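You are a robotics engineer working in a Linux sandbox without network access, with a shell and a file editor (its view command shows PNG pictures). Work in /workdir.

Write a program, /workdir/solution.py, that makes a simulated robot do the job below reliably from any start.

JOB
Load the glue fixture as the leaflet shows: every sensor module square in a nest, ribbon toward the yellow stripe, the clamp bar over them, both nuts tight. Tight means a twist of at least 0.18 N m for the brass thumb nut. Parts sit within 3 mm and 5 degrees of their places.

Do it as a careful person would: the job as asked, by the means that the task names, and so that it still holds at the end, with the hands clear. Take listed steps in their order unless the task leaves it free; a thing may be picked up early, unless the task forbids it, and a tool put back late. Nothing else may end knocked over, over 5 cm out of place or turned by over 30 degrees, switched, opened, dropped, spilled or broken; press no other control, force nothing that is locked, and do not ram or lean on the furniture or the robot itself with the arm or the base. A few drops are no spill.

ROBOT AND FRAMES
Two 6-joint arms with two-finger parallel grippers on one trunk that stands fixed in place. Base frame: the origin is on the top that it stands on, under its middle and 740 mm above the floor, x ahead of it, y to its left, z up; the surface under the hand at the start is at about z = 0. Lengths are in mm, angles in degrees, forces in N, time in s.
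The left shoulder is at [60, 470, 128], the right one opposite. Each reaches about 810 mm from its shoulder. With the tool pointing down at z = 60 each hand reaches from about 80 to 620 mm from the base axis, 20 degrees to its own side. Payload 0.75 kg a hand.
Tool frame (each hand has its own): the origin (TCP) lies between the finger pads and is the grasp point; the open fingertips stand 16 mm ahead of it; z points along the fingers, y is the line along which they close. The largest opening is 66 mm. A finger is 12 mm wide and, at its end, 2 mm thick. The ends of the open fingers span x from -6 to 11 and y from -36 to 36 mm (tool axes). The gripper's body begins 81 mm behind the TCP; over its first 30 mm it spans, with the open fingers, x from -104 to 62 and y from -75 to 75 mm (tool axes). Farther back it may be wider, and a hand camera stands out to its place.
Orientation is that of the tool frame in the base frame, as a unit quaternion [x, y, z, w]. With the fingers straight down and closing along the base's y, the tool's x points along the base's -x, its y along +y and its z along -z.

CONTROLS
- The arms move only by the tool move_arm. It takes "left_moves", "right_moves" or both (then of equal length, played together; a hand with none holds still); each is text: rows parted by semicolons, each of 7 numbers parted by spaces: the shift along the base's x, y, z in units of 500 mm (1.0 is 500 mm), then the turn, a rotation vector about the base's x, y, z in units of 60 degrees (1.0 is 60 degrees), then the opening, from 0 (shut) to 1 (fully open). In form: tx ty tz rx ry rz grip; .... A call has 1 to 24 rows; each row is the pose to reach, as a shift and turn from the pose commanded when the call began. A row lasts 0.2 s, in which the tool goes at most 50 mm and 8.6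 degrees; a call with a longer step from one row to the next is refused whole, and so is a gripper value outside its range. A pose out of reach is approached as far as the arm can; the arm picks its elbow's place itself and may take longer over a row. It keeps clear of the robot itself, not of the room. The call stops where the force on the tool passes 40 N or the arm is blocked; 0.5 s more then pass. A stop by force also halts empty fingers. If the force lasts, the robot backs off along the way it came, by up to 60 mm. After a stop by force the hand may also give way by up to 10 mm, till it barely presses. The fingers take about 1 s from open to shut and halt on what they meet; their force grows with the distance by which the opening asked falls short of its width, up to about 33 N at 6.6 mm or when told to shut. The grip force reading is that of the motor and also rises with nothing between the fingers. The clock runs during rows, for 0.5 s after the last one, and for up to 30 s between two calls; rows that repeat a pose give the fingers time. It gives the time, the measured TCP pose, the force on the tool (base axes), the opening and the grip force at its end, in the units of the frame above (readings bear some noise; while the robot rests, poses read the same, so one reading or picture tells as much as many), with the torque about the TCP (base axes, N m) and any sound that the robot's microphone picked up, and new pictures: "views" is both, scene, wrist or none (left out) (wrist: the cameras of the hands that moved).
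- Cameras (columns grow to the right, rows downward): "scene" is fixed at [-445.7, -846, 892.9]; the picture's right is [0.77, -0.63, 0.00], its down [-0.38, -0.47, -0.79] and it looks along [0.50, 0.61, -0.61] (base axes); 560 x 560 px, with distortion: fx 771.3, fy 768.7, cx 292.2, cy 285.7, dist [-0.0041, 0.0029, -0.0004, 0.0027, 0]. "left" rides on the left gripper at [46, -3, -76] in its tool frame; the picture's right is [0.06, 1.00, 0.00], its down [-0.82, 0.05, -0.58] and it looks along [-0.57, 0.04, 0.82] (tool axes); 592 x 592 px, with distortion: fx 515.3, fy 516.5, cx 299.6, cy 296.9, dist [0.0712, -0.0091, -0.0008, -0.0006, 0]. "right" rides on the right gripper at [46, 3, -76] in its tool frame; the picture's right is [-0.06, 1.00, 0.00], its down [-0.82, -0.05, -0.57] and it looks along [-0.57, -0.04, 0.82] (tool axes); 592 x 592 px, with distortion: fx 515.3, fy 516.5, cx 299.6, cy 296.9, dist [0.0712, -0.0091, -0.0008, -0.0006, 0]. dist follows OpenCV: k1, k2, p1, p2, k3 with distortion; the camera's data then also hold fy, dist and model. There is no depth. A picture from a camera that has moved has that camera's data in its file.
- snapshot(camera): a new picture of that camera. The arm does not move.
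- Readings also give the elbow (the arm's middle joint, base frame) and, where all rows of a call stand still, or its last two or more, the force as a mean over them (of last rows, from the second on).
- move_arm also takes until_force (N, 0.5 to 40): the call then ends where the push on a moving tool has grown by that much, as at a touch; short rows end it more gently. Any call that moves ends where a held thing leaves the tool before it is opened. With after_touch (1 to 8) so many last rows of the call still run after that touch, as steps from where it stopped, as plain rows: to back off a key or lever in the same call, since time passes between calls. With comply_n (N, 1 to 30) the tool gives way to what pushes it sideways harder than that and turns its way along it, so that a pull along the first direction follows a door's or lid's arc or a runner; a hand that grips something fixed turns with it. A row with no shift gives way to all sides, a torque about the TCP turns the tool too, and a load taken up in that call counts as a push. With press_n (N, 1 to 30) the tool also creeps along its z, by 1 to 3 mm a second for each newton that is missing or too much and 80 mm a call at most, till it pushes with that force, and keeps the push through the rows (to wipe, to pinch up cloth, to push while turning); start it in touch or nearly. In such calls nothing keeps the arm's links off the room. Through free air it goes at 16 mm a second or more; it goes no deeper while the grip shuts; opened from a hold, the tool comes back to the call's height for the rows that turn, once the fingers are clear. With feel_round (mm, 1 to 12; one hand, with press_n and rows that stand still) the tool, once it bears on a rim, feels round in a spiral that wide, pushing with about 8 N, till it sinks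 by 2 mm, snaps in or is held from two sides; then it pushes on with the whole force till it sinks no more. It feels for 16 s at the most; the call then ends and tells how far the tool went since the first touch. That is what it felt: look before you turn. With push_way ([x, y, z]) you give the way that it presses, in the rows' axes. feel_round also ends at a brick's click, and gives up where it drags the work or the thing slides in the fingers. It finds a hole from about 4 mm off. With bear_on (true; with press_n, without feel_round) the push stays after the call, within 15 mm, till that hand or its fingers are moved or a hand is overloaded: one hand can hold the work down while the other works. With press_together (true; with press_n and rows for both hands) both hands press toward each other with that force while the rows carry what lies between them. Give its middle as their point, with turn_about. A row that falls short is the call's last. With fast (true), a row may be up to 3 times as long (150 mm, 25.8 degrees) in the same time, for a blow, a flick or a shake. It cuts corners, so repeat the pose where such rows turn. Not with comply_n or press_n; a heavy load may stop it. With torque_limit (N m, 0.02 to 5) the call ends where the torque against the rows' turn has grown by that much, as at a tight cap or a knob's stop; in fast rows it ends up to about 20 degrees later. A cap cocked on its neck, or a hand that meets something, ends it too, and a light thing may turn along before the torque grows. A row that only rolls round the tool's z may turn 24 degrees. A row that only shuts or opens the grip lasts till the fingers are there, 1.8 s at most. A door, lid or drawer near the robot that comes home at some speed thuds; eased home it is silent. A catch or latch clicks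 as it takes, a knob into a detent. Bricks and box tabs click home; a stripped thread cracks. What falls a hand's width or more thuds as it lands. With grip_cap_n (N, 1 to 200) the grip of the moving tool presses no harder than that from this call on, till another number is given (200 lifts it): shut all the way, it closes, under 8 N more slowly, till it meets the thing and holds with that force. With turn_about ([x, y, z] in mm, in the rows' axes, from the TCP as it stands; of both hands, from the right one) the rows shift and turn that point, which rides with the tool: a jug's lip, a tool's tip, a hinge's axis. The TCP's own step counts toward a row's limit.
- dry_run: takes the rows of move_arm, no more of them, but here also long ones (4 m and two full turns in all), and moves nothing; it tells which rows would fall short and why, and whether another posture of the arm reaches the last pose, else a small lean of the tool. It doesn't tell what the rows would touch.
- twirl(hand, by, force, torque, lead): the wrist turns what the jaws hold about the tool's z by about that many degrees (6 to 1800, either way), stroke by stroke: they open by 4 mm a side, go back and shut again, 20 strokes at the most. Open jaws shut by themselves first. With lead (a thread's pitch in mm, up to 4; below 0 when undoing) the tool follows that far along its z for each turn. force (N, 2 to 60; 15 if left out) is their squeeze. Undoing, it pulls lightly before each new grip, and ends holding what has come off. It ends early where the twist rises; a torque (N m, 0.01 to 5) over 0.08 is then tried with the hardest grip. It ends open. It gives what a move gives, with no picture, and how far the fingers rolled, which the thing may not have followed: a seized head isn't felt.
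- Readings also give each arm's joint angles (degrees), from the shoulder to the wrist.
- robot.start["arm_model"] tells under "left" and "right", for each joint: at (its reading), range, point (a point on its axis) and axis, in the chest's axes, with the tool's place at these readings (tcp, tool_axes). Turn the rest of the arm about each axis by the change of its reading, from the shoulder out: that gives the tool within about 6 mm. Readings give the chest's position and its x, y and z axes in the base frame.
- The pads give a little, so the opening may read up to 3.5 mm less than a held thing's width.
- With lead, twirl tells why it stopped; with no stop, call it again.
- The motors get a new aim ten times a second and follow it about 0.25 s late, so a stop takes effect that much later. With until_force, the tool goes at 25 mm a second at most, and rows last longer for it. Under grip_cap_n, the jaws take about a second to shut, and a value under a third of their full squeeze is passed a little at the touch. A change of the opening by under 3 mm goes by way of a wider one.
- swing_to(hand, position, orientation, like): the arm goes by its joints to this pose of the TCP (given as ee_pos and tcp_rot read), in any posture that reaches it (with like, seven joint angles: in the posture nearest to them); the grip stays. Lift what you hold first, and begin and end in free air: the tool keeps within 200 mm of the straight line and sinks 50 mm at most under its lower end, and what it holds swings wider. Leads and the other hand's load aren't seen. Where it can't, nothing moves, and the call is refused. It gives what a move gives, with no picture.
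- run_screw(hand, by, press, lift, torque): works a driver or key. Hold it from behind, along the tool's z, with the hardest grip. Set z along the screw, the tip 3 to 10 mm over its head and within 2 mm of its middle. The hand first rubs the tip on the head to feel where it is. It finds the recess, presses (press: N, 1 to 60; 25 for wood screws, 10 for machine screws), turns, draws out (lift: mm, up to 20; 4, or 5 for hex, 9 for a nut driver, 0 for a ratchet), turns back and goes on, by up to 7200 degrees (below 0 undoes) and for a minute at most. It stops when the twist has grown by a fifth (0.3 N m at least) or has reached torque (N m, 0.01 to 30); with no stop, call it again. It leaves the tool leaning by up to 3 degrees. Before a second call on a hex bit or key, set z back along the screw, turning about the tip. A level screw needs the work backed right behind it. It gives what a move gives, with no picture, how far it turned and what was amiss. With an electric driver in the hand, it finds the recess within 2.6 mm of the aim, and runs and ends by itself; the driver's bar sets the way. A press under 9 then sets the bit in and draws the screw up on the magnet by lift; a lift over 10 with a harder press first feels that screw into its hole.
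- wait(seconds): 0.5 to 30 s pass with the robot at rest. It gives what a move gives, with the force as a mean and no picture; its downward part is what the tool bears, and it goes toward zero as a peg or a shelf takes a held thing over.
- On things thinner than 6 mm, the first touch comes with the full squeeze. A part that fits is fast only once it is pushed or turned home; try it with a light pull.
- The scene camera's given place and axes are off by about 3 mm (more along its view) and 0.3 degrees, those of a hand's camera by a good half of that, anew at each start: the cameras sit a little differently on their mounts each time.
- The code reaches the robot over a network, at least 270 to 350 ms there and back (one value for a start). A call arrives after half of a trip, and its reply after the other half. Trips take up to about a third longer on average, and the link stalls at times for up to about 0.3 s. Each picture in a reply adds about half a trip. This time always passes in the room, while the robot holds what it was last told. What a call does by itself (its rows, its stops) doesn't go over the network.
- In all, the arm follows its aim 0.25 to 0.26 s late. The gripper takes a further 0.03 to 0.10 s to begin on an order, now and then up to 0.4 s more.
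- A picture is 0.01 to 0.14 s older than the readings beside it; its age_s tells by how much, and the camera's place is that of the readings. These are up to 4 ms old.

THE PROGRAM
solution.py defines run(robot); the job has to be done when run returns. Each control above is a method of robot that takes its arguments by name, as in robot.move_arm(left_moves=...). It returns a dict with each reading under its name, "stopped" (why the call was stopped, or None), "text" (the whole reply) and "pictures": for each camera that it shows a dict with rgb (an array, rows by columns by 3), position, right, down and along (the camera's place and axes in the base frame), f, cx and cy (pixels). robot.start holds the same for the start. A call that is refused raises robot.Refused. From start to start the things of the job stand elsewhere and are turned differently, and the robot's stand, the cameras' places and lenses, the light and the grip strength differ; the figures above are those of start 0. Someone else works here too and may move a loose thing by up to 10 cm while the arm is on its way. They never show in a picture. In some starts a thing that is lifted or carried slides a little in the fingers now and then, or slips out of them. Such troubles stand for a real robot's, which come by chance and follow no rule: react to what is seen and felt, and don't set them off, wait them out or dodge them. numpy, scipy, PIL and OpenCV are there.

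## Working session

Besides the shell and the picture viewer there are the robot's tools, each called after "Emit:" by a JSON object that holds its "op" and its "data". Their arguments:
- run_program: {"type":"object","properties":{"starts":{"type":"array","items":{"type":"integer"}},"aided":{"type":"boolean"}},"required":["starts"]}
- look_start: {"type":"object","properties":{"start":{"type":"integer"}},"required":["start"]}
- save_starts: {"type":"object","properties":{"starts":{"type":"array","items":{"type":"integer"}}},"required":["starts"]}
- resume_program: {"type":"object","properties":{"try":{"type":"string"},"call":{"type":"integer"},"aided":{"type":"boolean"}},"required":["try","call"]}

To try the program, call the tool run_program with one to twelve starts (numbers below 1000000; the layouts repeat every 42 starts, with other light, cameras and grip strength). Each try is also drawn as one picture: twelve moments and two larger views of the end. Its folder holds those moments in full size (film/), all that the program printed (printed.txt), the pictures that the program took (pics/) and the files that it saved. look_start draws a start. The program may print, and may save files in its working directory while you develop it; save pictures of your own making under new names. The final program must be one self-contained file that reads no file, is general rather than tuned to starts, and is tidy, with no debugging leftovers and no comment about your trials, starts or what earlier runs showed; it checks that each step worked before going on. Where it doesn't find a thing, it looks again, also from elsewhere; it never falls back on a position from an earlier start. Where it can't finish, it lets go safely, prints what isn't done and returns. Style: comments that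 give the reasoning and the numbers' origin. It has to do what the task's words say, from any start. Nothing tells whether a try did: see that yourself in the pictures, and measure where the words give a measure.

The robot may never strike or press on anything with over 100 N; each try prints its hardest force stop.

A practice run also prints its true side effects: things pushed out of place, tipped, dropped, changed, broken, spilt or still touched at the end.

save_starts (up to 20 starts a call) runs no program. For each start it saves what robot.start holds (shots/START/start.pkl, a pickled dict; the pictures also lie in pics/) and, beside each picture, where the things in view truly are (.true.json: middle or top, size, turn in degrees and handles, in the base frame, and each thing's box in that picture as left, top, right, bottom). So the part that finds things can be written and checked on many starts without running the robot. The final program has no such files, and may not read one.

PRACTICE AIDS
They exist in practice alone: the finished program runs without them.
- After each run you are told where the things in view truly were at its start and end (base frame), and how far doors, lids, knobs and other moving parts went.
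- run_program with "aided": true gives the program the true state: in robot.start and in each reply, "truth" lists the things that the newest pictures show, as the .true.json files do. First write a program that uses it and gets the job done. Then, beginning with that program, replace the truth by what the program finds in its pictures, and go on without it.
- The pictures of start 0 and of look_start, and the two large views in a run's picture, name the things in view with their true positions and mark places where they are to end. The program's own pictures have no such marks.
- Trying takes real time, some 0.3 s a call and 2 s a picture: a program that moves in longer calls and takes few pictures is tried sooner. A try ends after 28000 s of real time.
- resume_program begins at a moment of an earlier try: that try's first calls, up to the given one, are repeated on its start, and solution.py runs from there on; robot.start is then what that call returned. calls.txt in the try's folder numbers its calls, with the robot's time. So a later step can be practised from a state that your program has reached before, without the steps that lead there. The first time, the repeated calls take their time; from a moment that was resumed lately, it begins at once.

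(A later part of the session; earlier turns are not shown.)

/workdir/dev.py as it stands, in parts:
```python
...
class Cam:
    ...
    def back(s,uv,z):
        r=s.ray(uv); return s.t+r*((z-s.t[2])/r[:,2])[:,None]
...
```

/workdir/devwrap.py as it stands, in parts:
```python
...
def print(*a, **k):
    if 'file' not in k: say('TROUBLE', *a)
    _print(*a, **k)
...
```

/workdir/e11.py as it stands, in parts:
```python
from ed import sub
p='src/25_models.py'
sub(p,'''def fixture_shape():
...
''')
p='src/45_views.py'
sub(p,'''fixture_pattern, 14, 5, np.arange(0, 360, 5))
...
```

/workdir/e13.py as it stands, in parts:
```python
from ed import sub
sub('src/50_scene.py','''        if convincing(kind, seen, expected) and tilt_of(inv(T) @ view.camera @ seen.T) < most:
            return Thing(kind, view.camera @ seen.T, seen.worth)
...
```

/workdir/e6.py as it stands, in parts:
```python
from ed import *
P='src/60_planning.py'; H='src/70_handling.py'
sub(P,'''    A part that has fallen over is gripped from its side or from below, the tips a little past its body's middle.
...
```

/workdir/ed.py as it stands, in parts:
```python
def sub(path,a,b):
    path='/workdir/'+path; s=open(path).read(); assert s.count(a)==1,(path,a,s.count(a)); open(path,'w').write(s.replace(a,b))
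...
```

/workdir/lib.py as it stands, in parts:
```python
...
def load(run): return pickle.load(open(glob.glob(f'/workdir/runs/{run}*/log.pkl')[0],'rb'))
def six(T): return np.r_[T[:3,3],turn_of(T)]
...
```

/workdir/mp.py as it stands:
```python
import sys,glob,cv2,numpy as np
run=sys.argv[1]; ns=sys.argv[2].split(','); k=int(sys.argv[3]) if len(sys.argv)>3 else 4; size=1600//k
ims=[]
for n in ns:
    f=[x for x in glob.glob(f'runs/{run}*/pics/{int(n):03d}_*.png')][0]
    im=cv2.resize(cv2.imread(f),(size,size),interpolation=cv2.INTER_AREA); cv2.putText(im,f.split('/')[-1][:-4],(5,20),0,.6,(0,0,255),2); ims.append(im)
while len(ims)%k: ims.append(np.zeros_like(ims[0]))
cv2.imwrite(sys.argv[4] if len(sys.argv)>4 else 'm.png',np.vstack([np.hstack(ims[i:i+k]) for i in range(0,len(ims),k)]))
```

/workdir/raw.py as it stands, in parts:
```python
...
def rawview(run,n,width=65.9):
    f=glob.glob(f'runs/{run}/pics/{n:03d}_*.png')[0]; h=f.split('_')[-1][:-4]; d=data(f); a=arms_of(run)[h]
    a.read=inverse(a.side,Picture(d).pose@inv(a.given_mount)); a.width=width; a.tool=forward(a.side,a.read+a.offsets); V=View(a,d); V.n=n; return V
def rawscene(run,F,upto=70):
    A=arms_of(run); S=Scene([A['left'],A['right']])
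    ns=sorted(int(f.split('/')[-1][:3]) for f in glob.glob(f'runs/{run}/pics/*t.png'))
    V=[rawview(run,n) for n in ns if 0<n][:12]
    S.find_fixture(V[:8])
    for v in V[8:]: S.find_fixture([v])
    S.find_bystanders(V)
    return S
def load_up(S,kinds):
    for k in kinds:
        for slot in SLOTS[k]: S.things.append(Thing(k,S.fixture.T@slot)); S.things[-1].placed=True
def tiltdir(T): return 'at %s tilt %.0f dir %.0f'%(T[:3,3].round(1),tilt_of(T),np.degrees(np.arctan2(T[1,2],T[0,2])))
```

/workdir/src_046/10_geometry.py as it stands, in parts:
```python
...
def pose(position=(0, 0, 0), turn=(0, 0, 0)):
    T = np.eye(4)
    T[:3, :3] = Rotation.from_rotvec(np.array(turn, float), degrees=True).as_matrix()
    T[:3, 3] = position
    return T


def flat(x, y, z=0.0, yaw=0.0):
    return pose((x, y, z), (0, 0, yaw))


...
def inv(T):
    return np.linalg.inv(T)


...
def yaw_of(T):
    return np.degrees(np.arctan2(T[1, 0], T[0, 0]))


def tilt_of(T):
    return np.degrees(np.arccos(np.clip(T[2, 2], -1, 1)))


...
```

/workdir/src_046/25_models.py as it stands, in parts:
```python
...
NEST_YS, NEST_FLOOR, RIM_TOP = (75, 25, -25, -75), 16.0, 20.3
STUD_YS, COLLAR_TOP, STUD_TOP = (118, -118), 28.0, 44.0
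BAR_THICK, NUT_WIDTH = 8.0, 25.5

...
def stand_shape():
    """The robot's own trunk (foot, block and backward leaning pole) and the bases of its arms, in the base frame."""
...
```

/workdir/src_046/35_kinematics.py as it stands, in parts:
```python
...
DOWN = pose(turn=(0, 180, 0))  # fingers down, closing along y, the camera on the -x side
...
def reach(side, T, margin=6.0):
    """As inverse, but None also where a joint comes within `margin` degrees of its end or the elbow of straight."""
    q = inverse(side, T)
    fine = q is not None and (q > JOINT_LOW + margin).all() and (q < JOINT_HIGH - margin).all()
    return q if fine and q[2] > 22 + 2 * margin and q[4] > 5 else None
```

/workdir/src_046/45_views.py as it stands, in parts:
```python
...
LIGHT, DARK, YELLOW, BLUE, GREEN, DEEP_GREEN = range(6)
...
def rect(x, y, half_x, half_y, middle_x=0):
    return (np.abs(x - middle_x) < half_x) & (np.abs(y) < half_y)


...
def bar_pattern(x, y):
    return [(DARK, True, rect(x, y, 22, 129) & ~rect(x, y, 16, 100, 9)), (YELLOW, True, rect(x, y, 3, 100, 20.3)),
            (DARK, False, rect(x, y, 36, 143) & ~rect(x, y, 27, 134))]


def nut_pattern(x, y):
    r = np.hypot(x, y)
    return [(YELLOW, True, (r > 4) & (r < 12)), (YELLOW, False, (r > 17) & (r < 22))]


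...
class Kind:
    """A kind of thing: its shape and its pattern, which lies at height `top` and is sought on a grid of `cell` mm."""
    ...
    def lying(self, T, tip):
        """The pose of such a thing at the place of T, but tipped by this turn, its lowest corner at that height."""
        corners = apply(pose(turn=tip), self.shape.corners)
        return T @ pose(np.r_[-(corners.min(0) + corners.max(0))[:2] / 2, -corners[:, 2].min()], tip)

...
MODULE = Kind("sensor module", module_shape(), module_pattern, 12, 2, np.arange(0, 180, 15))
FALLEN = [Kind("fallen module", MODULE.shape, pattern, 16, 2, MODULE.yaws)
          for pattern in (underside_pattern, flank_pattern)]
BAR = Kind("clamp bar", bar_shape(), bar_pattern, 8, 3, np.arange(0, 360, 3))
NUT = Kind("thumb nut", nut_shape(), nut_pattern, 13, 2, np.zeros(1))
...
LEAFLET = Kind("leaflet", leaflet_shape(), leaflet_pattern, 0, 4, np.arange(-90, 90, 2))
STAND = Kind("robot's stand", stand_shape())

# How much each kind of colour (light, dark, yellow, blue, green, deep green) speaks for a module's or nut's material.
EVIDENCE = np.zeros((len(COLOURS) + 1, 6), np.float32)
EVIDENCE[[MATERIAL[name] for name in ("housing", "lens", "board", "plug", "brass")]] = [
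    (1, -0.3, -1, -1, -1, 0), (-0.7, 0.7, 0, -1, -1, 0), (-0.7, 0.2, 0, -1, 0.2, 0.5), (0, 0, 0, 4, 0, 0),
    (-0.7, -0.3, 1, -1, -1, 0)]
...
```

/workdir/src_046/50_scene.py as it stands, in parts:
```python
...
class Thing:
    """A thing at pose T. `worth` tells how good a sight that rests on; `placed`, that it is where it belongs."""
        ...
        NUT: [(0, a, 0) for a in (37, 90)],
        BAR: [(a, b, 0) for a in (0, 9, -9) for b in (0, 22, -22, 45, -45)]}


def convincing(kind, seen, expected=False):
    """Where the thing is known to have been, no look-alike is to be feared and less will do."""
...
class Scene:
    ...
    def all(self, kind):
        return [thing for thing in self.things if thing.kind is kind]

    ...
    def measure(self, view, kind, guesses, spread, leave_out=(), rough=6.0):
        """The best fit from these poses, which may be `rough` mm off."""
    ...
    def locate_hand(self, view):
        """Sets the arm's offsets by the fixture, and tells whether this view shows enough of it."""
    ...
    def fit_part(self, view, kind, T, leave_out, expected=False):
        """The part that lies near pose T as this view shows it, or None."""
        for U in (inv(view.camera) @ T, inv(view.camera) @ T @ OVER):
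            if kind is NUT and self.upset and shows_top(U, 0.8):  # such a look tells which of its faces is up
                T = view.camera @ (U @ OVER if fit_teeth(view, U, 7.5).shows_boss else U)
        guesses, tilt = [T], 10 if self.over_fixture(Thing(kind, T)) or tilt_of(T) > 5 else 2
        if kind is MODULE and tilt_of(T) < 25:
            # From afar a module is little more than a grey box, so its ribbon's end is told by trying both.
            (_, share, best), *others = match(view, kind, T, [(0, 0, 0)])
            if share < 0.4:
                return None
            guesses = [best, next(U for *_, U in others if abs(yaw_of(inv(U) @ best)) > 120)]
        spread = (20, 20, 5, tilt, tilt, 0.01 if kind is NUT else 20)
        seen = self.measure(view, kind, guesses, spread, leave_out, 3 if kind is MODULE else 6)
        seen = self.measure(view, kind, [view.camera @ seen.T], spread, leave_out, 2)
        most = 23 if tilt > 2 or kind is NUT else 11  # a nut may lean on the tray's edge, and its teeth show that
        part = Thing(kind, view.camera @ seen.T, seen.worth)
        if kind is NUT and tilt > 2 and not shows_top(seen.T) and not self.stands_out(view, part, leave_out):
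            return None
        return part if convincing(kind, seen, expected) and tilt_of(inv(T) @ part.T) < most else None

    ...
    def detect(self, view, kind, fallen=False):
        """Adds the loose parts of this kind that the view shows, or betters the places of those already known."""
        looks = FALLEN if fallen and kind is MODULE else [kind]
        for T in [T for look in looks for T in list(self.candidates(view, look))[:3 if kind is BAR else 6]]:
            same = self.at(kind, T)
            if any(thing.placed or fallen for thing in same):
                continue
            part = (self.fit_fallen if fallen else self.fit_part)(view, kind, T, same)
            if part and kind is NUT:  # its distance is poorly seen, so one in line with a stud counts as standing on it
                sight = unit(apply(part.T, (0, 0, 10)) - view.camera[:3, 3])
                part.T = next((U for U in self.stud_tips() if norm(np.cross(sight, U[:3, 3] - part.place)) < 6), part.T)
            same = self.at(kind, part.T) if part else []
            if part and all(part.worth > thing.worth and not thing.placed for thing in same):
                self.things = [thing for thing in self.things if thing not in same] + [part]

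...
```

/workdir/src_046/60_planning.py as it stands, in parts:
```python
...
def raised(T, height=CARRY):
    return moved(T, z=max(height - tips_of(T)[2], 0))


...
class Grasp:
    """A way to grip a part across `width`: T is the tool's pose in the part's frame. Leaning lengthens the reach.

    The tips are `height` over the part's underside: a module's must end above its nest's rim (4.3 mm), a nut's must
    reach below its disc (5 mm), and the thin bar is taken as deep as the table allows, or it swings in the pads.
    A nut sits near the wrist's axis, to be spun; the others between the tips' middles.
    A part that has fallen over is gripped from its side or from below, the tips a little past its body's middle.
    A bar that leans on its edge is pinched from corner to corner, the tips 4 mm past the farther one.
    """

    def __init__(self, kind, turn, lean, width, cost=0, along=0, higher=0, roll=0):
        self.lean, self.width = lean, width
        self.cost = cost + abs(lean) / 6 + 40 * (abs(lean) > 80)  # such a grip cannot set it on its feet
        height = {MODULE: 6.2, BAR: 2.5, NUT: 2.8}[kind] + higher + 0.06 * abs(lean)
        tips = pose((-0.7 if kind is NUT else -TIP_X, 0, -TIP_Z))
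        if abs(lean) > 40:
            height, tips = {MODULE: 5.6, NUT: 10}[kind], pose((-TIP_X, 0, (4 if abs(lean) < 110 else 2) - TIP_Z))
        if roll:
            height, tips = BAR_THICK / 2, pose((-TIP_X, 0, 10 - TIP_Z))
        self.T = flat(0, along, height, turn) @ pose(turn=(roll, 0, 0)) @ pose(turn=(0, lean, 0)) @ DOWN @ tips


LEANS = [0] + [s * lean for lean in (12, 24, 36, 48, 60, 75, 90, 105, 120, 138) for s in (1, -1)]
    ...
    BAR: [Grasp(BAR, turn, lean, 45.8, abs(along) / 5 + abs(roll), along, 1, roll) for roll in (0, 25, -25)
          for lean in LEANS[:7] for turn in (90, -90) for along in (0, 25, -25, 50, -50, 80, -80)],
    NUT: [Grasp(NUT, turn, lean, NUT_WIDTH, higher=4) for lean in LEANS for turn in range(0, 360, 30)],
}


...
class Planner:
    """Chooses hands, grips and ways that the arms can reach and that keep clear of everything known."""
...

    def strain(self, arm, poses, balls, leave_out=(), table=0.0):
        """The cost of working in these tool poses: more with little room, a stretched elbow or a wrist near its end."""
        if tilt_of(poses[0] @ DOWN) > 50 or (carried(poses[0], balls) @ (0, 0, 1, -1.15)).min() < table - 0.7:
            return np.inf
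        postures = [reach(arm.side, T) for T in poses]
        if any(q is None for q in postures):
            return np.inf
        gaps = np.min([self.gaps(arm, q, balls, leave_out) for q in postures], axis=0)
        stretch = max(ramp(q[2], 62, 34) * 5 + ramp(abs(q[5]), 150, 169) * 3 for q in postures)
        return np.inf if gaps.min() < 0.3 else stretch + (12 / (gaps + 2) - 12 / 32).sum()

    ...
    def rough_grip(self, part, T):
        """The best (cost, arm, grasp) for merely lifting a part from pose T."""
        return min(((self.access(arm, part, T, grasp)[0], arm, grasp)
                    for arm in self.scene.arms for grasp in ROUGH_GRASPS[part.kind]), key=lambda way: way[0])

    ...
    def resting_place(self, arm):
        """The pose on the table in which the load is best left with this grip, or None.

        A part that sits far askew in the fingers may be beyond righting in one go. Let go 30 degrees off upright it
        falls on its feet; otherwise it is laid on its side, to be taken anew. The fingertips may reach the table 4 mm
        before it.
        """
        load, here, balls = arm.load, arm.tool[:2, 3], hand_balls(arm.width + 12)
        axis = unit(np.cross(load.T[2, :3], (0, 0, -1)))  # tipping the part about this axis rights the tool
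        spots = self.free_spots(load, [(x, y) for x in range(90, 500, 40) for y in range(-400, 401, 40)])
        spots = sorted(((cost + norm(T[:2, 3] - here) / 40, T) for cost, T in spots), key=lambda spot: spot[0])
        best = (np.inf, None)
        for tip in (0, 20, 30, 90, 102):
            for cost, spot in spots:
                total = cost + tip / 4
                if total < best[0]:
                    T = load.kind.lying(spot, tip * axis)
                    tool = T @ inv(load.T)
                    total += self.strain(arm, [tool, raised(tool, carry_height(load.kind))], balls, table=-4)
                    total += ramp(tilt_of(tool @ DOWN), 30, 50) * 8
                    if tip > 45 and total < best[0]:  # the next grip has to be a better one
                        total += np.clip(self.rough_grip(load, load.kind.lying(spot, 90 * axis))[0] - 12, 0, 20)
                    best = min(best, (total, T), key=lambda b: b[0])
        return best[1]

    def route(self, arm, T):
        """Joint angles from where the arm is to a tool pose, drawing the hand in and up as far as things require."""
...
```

View /workdir/runs/046_start236/film.png

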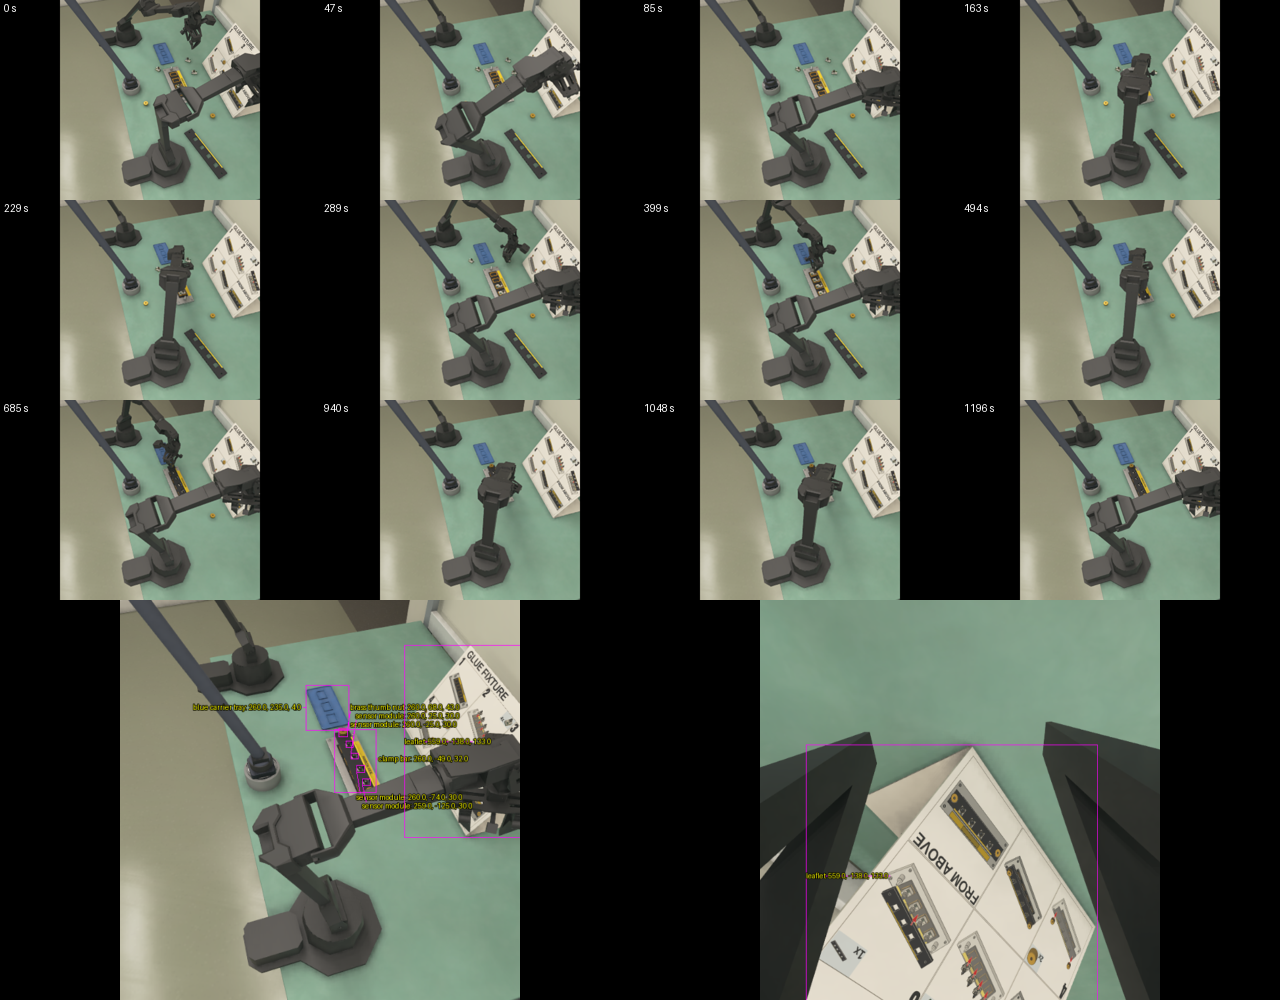

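View /workdir/runs/046_start232/film.png

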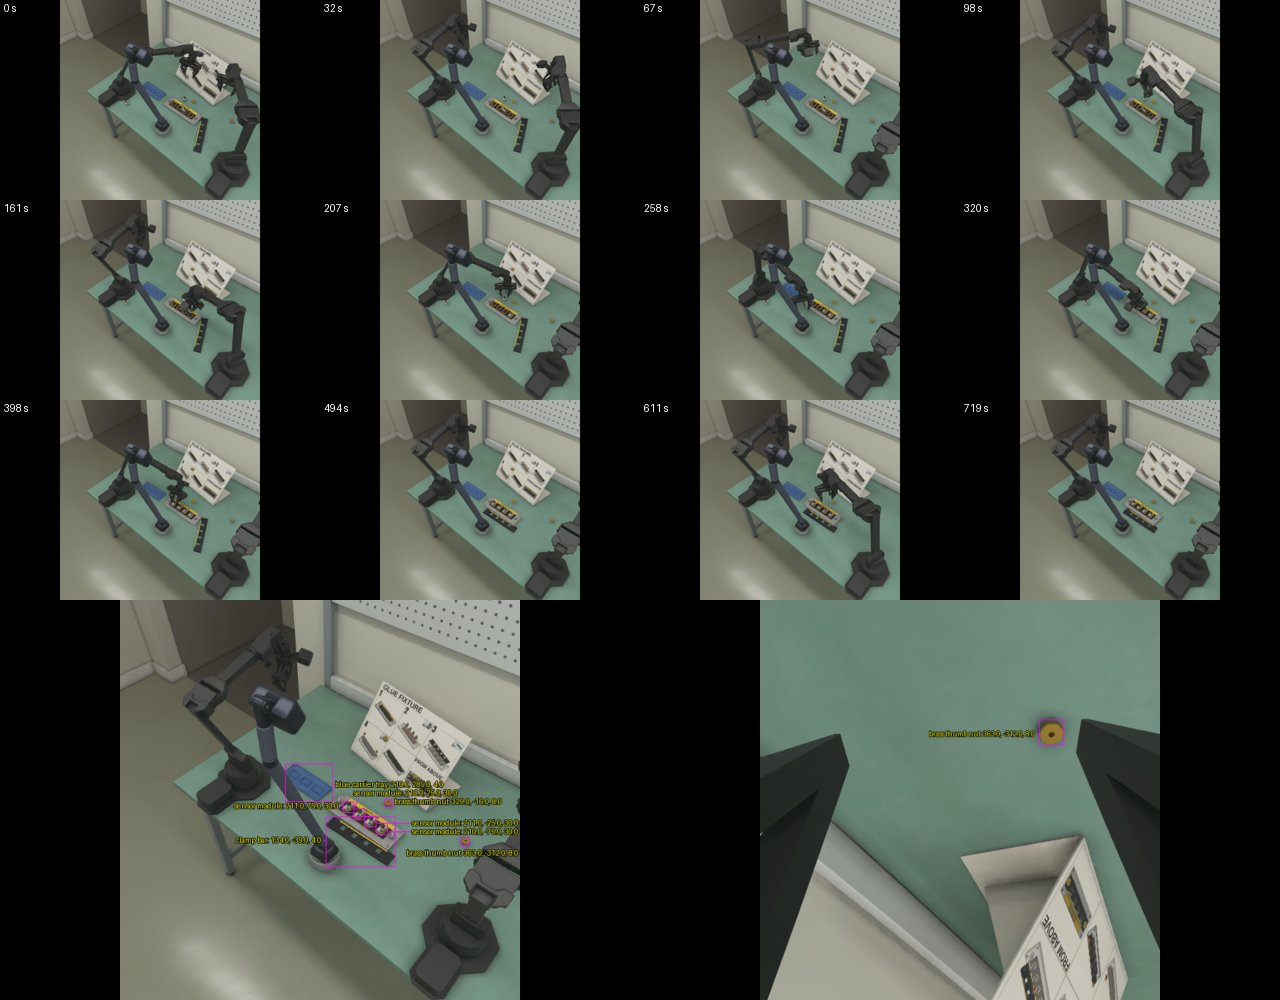

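```bash
cd /workdir; ls runs/046_start232/pics | grep png | awk -F_ '$1>=200' | tr '\n' ' '; echo; ls runs/046_start236/pics | grep png | awk -F_ '$1>=380' | tr '\n' ' '
```

```text
205_left.png 207_left.png 209_left.png 214_left.png 218_right.png 222_left.png 226_right.png 228_right.png 240_right.png 247_right.png 249_right.png 252_left.png 256_right.png 259_left.png 263_right.png 265_right.png 267_right.png 269_right.png 271_right.png 273_right.png 276_right.png 278_right.png 280_right.png 282_right.png 284_right.png 287_right.png 289_right.png 291_right.png 293_right.png 295_right.png 297_right.png 300_right.png 302_right.png 304_right.png 306_right.png 308_right.png 310_right.png 312_right.png 315_right.png 317_right.png 319_right.png 321_right.png 323_right.png 325_right.png 328_right.png 330_right.png 332_right.png 334_right.png 336_right.png 338_right.png 340_right.png 
452_left.png 455_right.png 457_right.png 467_right.png 470_right.png 472_right.png 480_right.png 482_right.png 604_right.png 
```

```bash
cd /workdir && python mp.py 046_start236 482,604 2 m.png && python mp.py 046_start232 263,269 2 m2.png && python -c "
import cv2,numpy as np
a,b=cv2.imread('m.png'),cv2.imread('m2.png'); cv2.imwrite('m3.png',np.vstack([a,b]))"; cat skipmod.py; cat devwrap.py | head -70; sed -n 1,68p src/35_kinematics.py
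```

```text
_undone = Job.undone
def undone(s):
    u = _undone(s)
    if MODULE in u and s.scene.fixture and any(t.placed for t in s.scene.all(MODULE)) and not any(s.scene.on_fixture(t.place) for t in s.scene.loose(MODULE)): u.remove(MODULE)
    return u
Job.undone = undone


# ======== development only
import pickle, time, traceback
def wrap(angle): return (angle + 180) % 360 - 180
np.set_printoptions(precision=1, suppress=True, linewidth=200)
DEV = dict(truth=[], n=0, t=0, views=[], F=None, log=open('dev.txt', 'w'))
def say(*a): print('[%d %.0fs]' % (DEV['n'], DEV['t']), *a, file=DEV['log'], flush=True)
def six(T): return np.r_[T[:3, 3], turn_of(T)]
class Spy:
    def __init__(s, robot): s.robot, s.start, s.Refused = robot, robot.start, robot.Refused
    def __getattr__(s, name):
        f = getattr(s.robot, name)
        def call(**k):
            DEV['n'] += 1
            r = f(**k)
            DEV['t'] = r.get('time_s', DEV['t'])
            if r.get('pictures'): DEV['truth'] = r.get('truth', []); DEV['pic'] = r['pictures']
            DEV['r'] = r
            if name == 'move_arm':
                h = 'left' if 'left_moves' in k else 'right'
                DEV.setdefault('calls', []).append((DEV['n'], h, np.array([x.split() for x in k[h + '_moves'].split(';')], float), r['time_s'], r[h + '_joint angles'], r[h + '_ee_pos'], r['stopped'], r[h + '_wrist_force']))
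            if r.get('stopped'): say(name, 'stopped:', r.get('stopped'))
            return r
        return call
def true_near(kind, p):
    names = {MODULE: ('sensor module', 13.5, 0), BAR: ('clamp bar', 4, 90), NUT: ('brass thumb nut', 7.5, 0)}
    n, h, dy = names[kind]
    c = [(norm(np.array(t['centre']) - p), t) for t in DEV['truth'] if t['name'] == n]
    if not c or DEV['F'] is None: return ''
    t = min(c, key=lambda x: x[0])[1]
    return 'true %s yaw %d tilt %d' % (np.array(t['centre']) - (*DEV['F'], h), wrap(t['yaw'] + dy), t['tilt'])
def wrap_method(cls, name, after=None, before=None):
    f = getattr(cls, name)
    def g(s, *a, **k):
        if before: before(s, *a, **k)
        r = f(s, *a, **k)
        if after: after(s, r, *a, **k)
        return r
    setattr(cls, name, g)
def _measure(s, r, view, kind, guesses, spread, leave_out=(), rough=6.0):
    if not DEV.get('loud') or r.count < 12 or (DEV.get('detecting') and r.share < .6): return
    T = view.camera @ r.T
    if kind is FIXTURE:
        if r.count > 30: say('      fixture %.2f/%d' % (r.share, r.count), six(inv(guesses[0]) @ T))
    else: say('      %s %.2f/%d moved' % (kind.name, r.share, r.count), six(inv(guesses[0]) @ T), 'at', six(inv(s.fixture.T) @ T), true_near(kind, T[:3, 3]))
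wrap_method(Scene, 'measure', _measure)
wrap_method(Scene, 'detect', lambda *a, **k: DEV.update(detecting=0), lambda *a, **k: DEV.update(detecting=1))
def _look(s, r):
    job = DEV['job']
    DEV['views'].append(dict(n=DEV['n'], hand=s.name, pic={k: v for k, v in DEV['pic'][s.name].items()}, mount=s.mount, read=s.read, bench=s.bench, width=s.width,
        offsets=s.offsets, load=s.load and (s.load.kind.name, s.load.T), things=[(t.kind.name, t.T, t.placed) for t in job.scene.things], truth=DEV['truth']))
wrap_method(Arm, 'look', _look)
wrap_method(Arm, 'settle', lambda s, r, T: say('    settled', difference(T, s.tool)))
wrap_method(Arm, 'move', lambda s, r, T, **k: (k.get('touching') or k.get('pace',1)<.2) and say('    pushed' if k.get('touching') else '    slow', difference(T, s.tool)))
wrap_method(Arm, 'nudge', None, lambda s, T, touching=False: say('    nudge from', difference(T, s.tool)))
wrap_method(Arm, 'set_opening', lambda s, r, o, *f: say('    opening', round(o), '->', s.width))
wrap_method(Worker, 'off_slot', lambda s, r, arm, slot: say('    off_slot', np.array(r), 'rel', six(inv(s.scene.fixture.T @ slot) @ arm.tool @ arm.load.T), 'tips', apply(inv(arm.load.T), (TIP_X, 0, TIP_Z))))
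wrap_method(Worker, 'pick', None, lambda s, arm, part, g: say('PICK', arm.name, part.kind.name, six(part.T), 'lean', g.lean, 'width', g.width))
wrap_method(Worker, 'set_down', None, lambda s, arm, T: say('SET DOWN', six(T)))
wrap_method(Worker, 'insert', None, lambda s, arm, slot, *a: say('INSERT', six(slot), 'q', arm.joints))
wrap_method(Worker, 'start_thread', None, lambda s, arm: say('SCREW', tipsF(arm)))
wrap_method(Job, 'search', None, lambda s, kind: (s.scene.lost or not s.scene.loose(kind)) and say('SEARCH', s.scene.lost))
wrap_method(Worker, 'put_aside', None, lambda s, arm: say('PUT ASIDE'))
def tipsF(arm): return apply(inv(DEV['job'].scene.fixture.T) @ arm.tool, (0, 0, TIP_Z))
def _roll(s, r, angle, step=20, **k):
    m = np.array(DEV['r'][s.name + '_moment'])
    say('    roll %d' % angle, k.get('torque_limit', ''), r, 'twist %.1f' % s.twist, 'M %.2f' % (m @ forward(s.side, s.read)[:3, 2]), 'tips', tipsF(s), 'tilt %.1f' % tilt_of(s.tool @ DOWN), 'w', s.width, 'lag', turn_of(inv(forward(s.side, s.read)) @ s.facing), 'F', DEV['r'][s.name + '_wrist_force'])
wrap_method(Arm, 'roll', _roll)
_print = print


# ---------------------------------------------------------------- kinematics
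# Joints: waist, shoulder, elbow, forearm roll, wrist pitch, wrist roll. Lengths and ranges are those of
# robot.start["arm_model"]. `side` is +1 for the left arm and -1 for the right, its mirror image.
SHOULDER = np.array([60.0, 470.0, 128.0])
UPPER_ARM, FOREARM, HAND = (59.55, 0.0, 300.0), 300.0, 200.0
JOINT_LOW = np.array([-175, -104, 2, -175, -105, -175.0])
JOINT_HIGH = np.array([175, 70, 178, 175, 126, 175.0])
DOWN = pose(turn=(0, 180, 0))  # fingers down, closing along y, the camera on the -x side
FLANGE = pose(turn=(0, 90, 0))  # from the wrist's axes to the tool's


def about(axis, angle, shift=(0, 0, 0)):
    c, s = np.cos(np.radians(angle)), np.sin(np.radians(angle))
    i, j = (axis + 1) % 3, (axis + 2) % 3
    T = np.eye(4)
    T[i, i], T[i, j], T[j, i], T[j, j] = c, -s, s, c
    T[:3, 3] = shift
    return T


def elbow_frame(side, q):
    return about(2, -side * q[0], SHOULDER * (1, side, 1)) @ about(1, q[1]) @ about(1, q[2] - 90, UPPER_ARM)


def forward(side, q):
    wrist = about(0, -side * q[3], (FOREARM, 0, 0)) @ about(1, q[4]) @ about(0, -side * q[5])
    return elbow_frame(side, q) @ wrist @ about(1, 90, (HAND, 0, 0))


def inverse(side, T):
    """The joint angles (elbow up, wrist bent down) for a tool pose, or None where the arm is too short."""
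    x, y, z = T[:3, 3] - HAND * T[:3, 2] - SHOULDER * (1, side, 1)
    upper, bend = norm(UPPER_ARM), np.degrees(np.arctan2(UPPER_ARM[0], UPPER_ARM[2]))
    cosine = (x * x + y * y + z * z - upper ** 2 - FOREARM ** 2) / (2 * upper * FOREARM)
    if abs(cosine) >= 1:
        return None
    fold = np.arccos(cosine)
    lean = np.arctan2(np.hypot(x, y), z) - np.arctan2(FOREARM * np.sin(fold), upper + FOREARM * cosine)
    q = [-side * np.degrees(np.arctan2(y, x)), np.degrees(lean) - bend, np.degrees(fold) + bend]
    R = elbow_frame(side, q)[:3, :3].T @ T[:3, :3] @ FLANGE[:3, :3].T
    a, b, c = np.degrees([np.arctan2(R[1, 0], -R[2, 0]), np.arccos(np.clip(R[0, 0], -1, 1)),
                          np.arctan2(R[0, 1], R[0, 2])])
    return np.array(q + [-side * a, b, -side * c])


def outward_of(side, T):
    """The level line from the arm's shoulder to a pose."""
    return (T[:3, 3] - SHOULDER * (1, side, 1)) * (1, 1, 0)


def difference(A, B):
    """Shift and turn, in base axes, from pose B to pose A."""
    return np.r_[A[:3, 3] - B[:3, 3], turn_of(A @ inv(B))]


def jacobian(side, q, frame=np.eye(4)):
    """How a frame on the tool shifts and turns per degree of each joint."""
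    here = forward(side, q) @ frame
    return np.stack([difference(forward(side, q + step) @ frame, here) / 0.01 for step in 0.01 * np.eye(6)], 1)


def reach(side, T, margin=6.0):
    """As inverse, but None also where a joint comes within `margin` degrees of its end or the elbow of straight."""
    q = inverse(side, T)
    fine = q is not None and (q > JOINT_LOW + margin).all() and (q < JOINT_HIGH - margin).all()
    return q if fine and q[2] > 22 + 2 * margin and q[4] > 5 else None
```

View /workdir/m3.png

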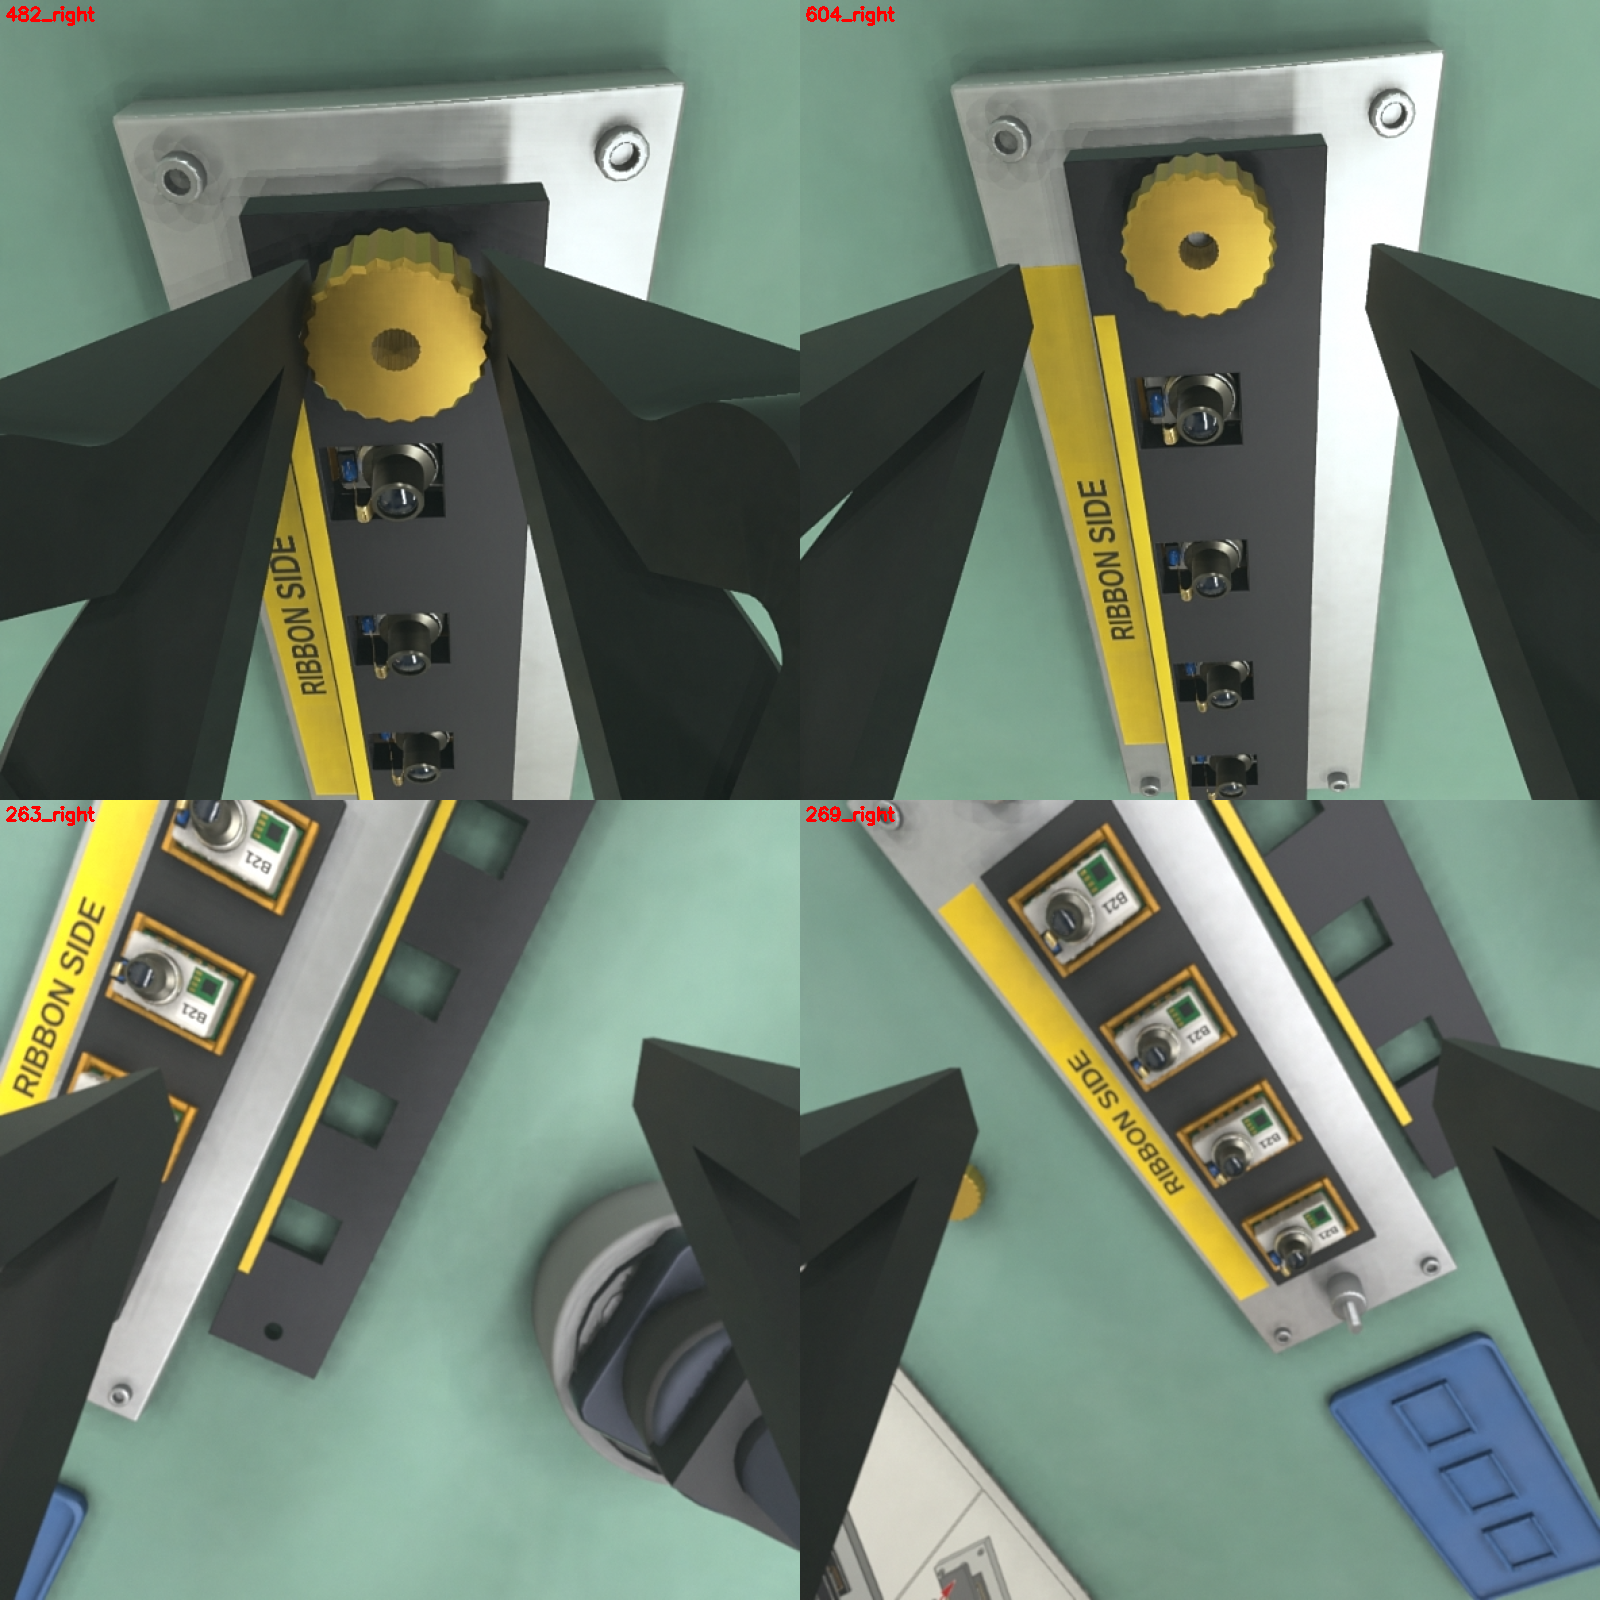

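```bash
cd /workdir && cat > e14.py <<'EOF'
from ed import sub
sub('src/45_views.py','''def nut_pattern(x, y):
''','''def bar_back_pattern(x, y):
    """A bar that lies on its back shows no yellow edge."""
    windows = np.any([rect(x, y - middle, 10, 8, 5.6) for middle in NEST_YS], axis=0)
    return [*bar_pattern(x, y)[::2], (DARK, False, windows)]


def nut_pattern(x, y):
''')
sub('src/45_views.py','''FALLEN = [Kind("fallen module", MODULE.shape, pattern, 16, 2, MODULE.yaws)
          for pattern in (underside_pattern, flank_pattern)]
''','')
sub('src/45_views.py','''STAND = Kind("robot's stand", stand_shape())
''','''STAND = Kind("robot's stand", stand_shape())
# How a part may look after a fall.
FALLEN = {MODULE: [Kind("fallen module", MODULE.shape, pattern, 16, 2, MODULE.yaws)
                   for pattern in (underside_pattern, flank_pattern)],
          BAR: [BAR, Kind("fallen bar", BAR.shape, bar_back_pattern, 8, 3, BAR.yaws)], NUT: [NUT]}
''')
sub('src/50_scene.py','''        looks = FALLEN if fallen and kind is MODULE else [kind]
''','''        looks = FALLEN[kind] if fallen else [kind]
''')
sub('src/50_scene.py','''        BAR: [(a, b, 0) for a in (0, 9, -9) for b in (0, 22, -22, 45, -45)]}
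''','''        BAR: [(a, b, 0) for a in (0, 9, -9) for b in (0, 22, -22, 45, -45)]}
# The four ways in which the bar fills the same outline.
BAR_TURNS = [np.eye(4), flat(0, 0, 0, 180), pose((0, 0, BAR_THICK), (180, 0, 0)), pose((0, 0, BAR_THICK), (0, 180, 0))]
''')
sub('src/50_scene.py','''        guesses, tilt = [T], 10 if''','''        if kind is BAR and self.upset:  # its windows and its yellow edge tell how it lies; in doubt, as was thought
            worths = [self.measure(view, kind, [T @ U], (20, 20, 5, 10, 10, 20), leave_out).worth for U in BAR_TURNS]
            T = T @ BAR_TURNS[np.argmax(np.multiply(worths, (1.15, 1, 1, 1)))]
        guesses, tilt = [T], 10 if''')
sub('src/60_planning.py','''    A bar that leans on its edge is pinched from corner to corner, the tips 4 mm past the farther one.
''','''    A bar that leans on its edge is pinched from corner to corner, the tips 4 mm past the farther one.
    One with no room beside it, or on its back, is taken by the web between its middle windows, the fingers centred
    in these. A hand that comes in 42 degrees off upright and goes over to the other side can turn it back.
''')
sub('src/60_planning.py','''        self.cost = cost + abs(lean) / 6 + 40 * (abs(lean) > 80)  # such a grip cannot set it on its feet
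''','''        rights = abs(lean) < 80 or (kind, lean) == (BAR, -138)  # whether this grip can set the part on its feet
        self.cost = cost + abs(lean) / 6 + 40 * (not rights)
''')
sub('src/60_planning.py','''        if abs(lean) > 40:
            height, tips =''','''        across = 5.6 - 7.5 * np.sin(np.radians(lean + turn)) if width == BAR_WEB else 0
        if width == BAR_WEB:
            height = 3.5
        elif abs(lean) > 40:
            height, tips =''')
sub('src/60_planning.py','''self.T = flat(0, along, height, turn)''','''self.T = flat(across, along, height, turn)''')
sub('src/60_planning.py','''for along in (0, 25, -25, 50, -50, 80, -80)],
''','''for along in (0, 25, -25, 50, -50, 80, -80)]
    + [Grasp(BAR, turn, lean, BAR_WEB, 6 - turn / 45) for turn in (0, 180)
       for lean in (*LEANS[:5], -138, 156, -156, 168, -168)],
''')
sub('src/25_models.py','''BAR_THICK, NUT_WIDTH = 8.0, 25.5''','''BAR_THICK, BAR_WEB, NUT_WIDTH = 8.0, 30.4, 25.5''')
sub('src/60_planning.py','''leave_out=(), table=0.0):''','''leave_out=(), table=0.0, tilt=50):''')
sub('src/60_planning.py','''        if tilt_of(poses[0] @ DOWN) > 50 or''','''        if tilt_of(poses[0] @ DOWN) > tilt or''')
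sub('src/60_planning.py','''        falls on its feet; otherwise it is laid on its side, to be taken anew. The fingertips may reach the table 4 mm
        before it.
''','''        falls on its feet, the flat bar even from 80; otherwise it is laid on its side or back, to be taken anew. The
        fingertips may reach the table 4 mm before it.
''')
sub('src/60_planning.py','''        best = (np.inf, None)
        for tip in (0, 20, 30, 90, 102):
''','''        best = (np.inf, None)
        tips, fallen, tilt = ((0, 20, 30, 70, 75, 180), 180, 72) if load.kind is BAR else ((0, 20, 30, 90, 102), 90, 50)
        for tip in tips:
''')
sub('src/60_planning.py','''balls, table=-4)
''','''balls, (), -4, tilt)
''')
sub('src/60_planning.py','''                    if tip > 45 and total < best[0]:  # the next grip has to be a better one
                        total += np.clip(self.rough_grip(load, load.kind.lying(spot, 90 * axis))[0] - 12, 0, 20)
''','''                    if tip >= fallen and total < best[0]:  # the next grip has to be a better one
                        total += np.clip(self.rough_grip(load, load.kind.lying(spot, fallen * axis))[0] - 12, 0, 20)
''')
EOF
python e14.py && cat > t69.py <<'EOF'
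from raw import *
import time
def plan(S,bar):
    P=Planner(S); t=time.time(); cost,arm,g=P.rough_grip(bar,bar.T)
    print('  rough',round(cost,1),arm.name,g.lean,g.width,six(g.T),'%.1fs'%(time.time()-t))
    if not np.isfinite(cost): return
    S.things.remove(bar); arm.load=Thing(BAR,inv(g.T)); arm.tool=bar.T@g.T; arm.width=g.width-2; t=time.time()
    T=P.resting_place(arm); 
    if T is not None:
        tool=T@g.T; print('  rest',tiltdir(T),'tool tilt %.0f'%tilt_of(tool@DOWN),reach(arm.side,tool),'%.1fs'%(time.time()-t))
        arm.joints=reach(arm.side,raised(arm.tool,116),0)
        try: print('  route',len(P.route(arm,raised(tool,116))),arm.joints)
        except Trouble as e: print('  ',e)
    else: print('  no rest')
    arm.load=None
if __name__=='__main__':
    S=rawscene('046_start232',None); load_up(S,(MODULE,)); S.upset=True
    for T in [flat(134,-39,0,2)]+[flat(x,y,0,a)@BAR_TURNS[2] for x,y,a in ((134,-39,2),(134,-39,182),(300,0,0),(300,0,180),(250,-250,90),(250,-250,-60),(200,-230,250))]:
        print(six(T)); bar=Thing(BAR,T); S.things=[t for t in S.things if t.kind is not BAR]+[bar]; plan(S,bar)
EOF
cat > t70.py <<'EOF'
from raw import *
import time
run='045_start225'; S=rawscene(run,None); load_up(S,(MODULE,)); S.upset=True; print(six(S.fixture.T))
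for n in (295,300,303,309,314,321,329,337,348):
    V=rawview(run,n); ok=S.locate_hand(V); ok=S.locate_hand(V)
    for fallen in (False,True):
        t=time.time(); S.detect(V,BAR,fallen); print(n,ok,fallen,[tiltdir(b.T)+' yaw %.0f w%.1f'%(yaw_of(b.T),b.worth) for b in S.all(BAR)],'%.0fs'%(time.time()-t),flush=True)
        if S.all(BAR): S.things=[t for t in S.things if t.kind is not BAR]; break
EOF
(timeout 200 python t70.py > a.txt 2>&1 &) ; timeout 200 python t69.py; cat a.txt
```

```text
[134. -39.   0.   0.   0.   2.]
  rough 2.3 right -12 30.4 [   3.88    0.     19.58 -179.01    0.     18.82] 0.7s
  rest at [130. -40.   0.] tilt 0 dir 0 tool tilt 12 [  74.95   26.59   94.39   13.1    62.67 -110.8 ] 1.8s
  route 3 [  74.57   19.35   82.89   11.57   81.58 -109.52]
[134.   -39.     8.   179.97   3.14   0.  ]
  rough 34.7 left 156 30.4 [  5.46   0.   -12.27  37.42  -0.   176.07] 0.1s
  rest at [130.  120.    8.1] tilt 180 dir -1 tool tilt 24 [  67.42   18.    111.75   24.91   62.56 -127.24] 3.7s
  route 77 [ 90.21  33.02  63.21 -24.07  85.2   94.56]
[ 134.    -39.      8.      3.14 -179.97   -0.  ]
  rough 34.3 right 156 30.4 [  5.46   0.   -12.27  37.42  -0.   176.07] 0.1s
  rest at [ 130.  -200.     8.1] tilt 180 dir 29 tool tilt 24 [  66.1    11.61  121.97   15.35   66.82 -151.87] 3.1s
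  route 10 [  70.94   21.87   81.57   22.36   85.97 -114.51]
[300.   0.   8. 180.   0.   0.]
  rough 34.3 left 156 30.4 [  5.46   0.   -12.27  37.42  -0.   176.07] 0.1s
  rest at [130.  120.    8.1] tilt 180 dir -1 tool tilt 24 [  67.42   18.    111.75   24.91   62.56 -127.24] 5.2s
  route 51 [ 70.75  29.88  68.56 -23.48  74.54  75.69]
[300.   0.   8.   0. 180.   0.]
  rough 35.0 left -156 30.4 [ 12.13  -0.    -9.42 -37.42   0.   176.07] 0.1s
  rest at [130.  120.    8.1] tilt 180 dir 179 tool tilt 24 [ 93.85  13.98 119.   -30.7   52.69 -66.7 ] 3.8s
  route 12 [  72.69   28.78   70.94  -23.81   74.12 -101.96]
[ 250.   -250.      8.    127.28  127.28    0.  ]
  rough 14.5 right -138 30.4 [-2.49  0.   -5.83  0.   42.    0.  ] 0.1s
  rest at [ 291.9 -283.4   22.1] tilt 75 dir 119 tool tilt 63 [   4.58   24.45  126.65   55.97   77.47 -153.29] 2.4s
  route 58 [ 23.77 -20.38 141.71  51.08  51.91  83.28]
[ 250.   -250.      8.    155.88  -90.     -0.  ]
  rough 12.5 right -138 30.4 [ 13.69  -0.    -5.83 -64.51   0.   168.04] 0.1s
  rest at [ 291.8 -283.3   21.5] tilt 70 dir 119 tool tilt 68 [   2.84   26.1   125.51   56.83   82.37 -154.57] 2.7s
  route 53 [ 19.28  -6.55 128.53  43.36  73.26  60.49]
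[ 200.   -230.      8.    103.24 -147.45   -0.  ]
  rough 35.6 right -156 30.4 [ 12.13  -0.    -9.42 -37.42   0.   176.07] 0.1s
  rest at [ 210.  -240.     8.1] tilt 180 dir -61 tool tilt 24 [ 37.18  -1.41 141.21  36.36  42.82  70.19] 2.4s
  route 21 [ 54.63 -29.01 140.03   8.61  46.07 159.9 ]
[260.11  52.44   0.     0.     0.     0.26]
295 True False [] 2s
295 True True ['at [319.5  54.3  16.5] tilt 154 dir -180 yaw -180 w13.6'] 4s
300 True False [] 2s
300 True True ['at [318.9  54.7  15.9] tilt 154 dir -179 yaw -180 w15.3'] 4s
303 False False [] 1s
```

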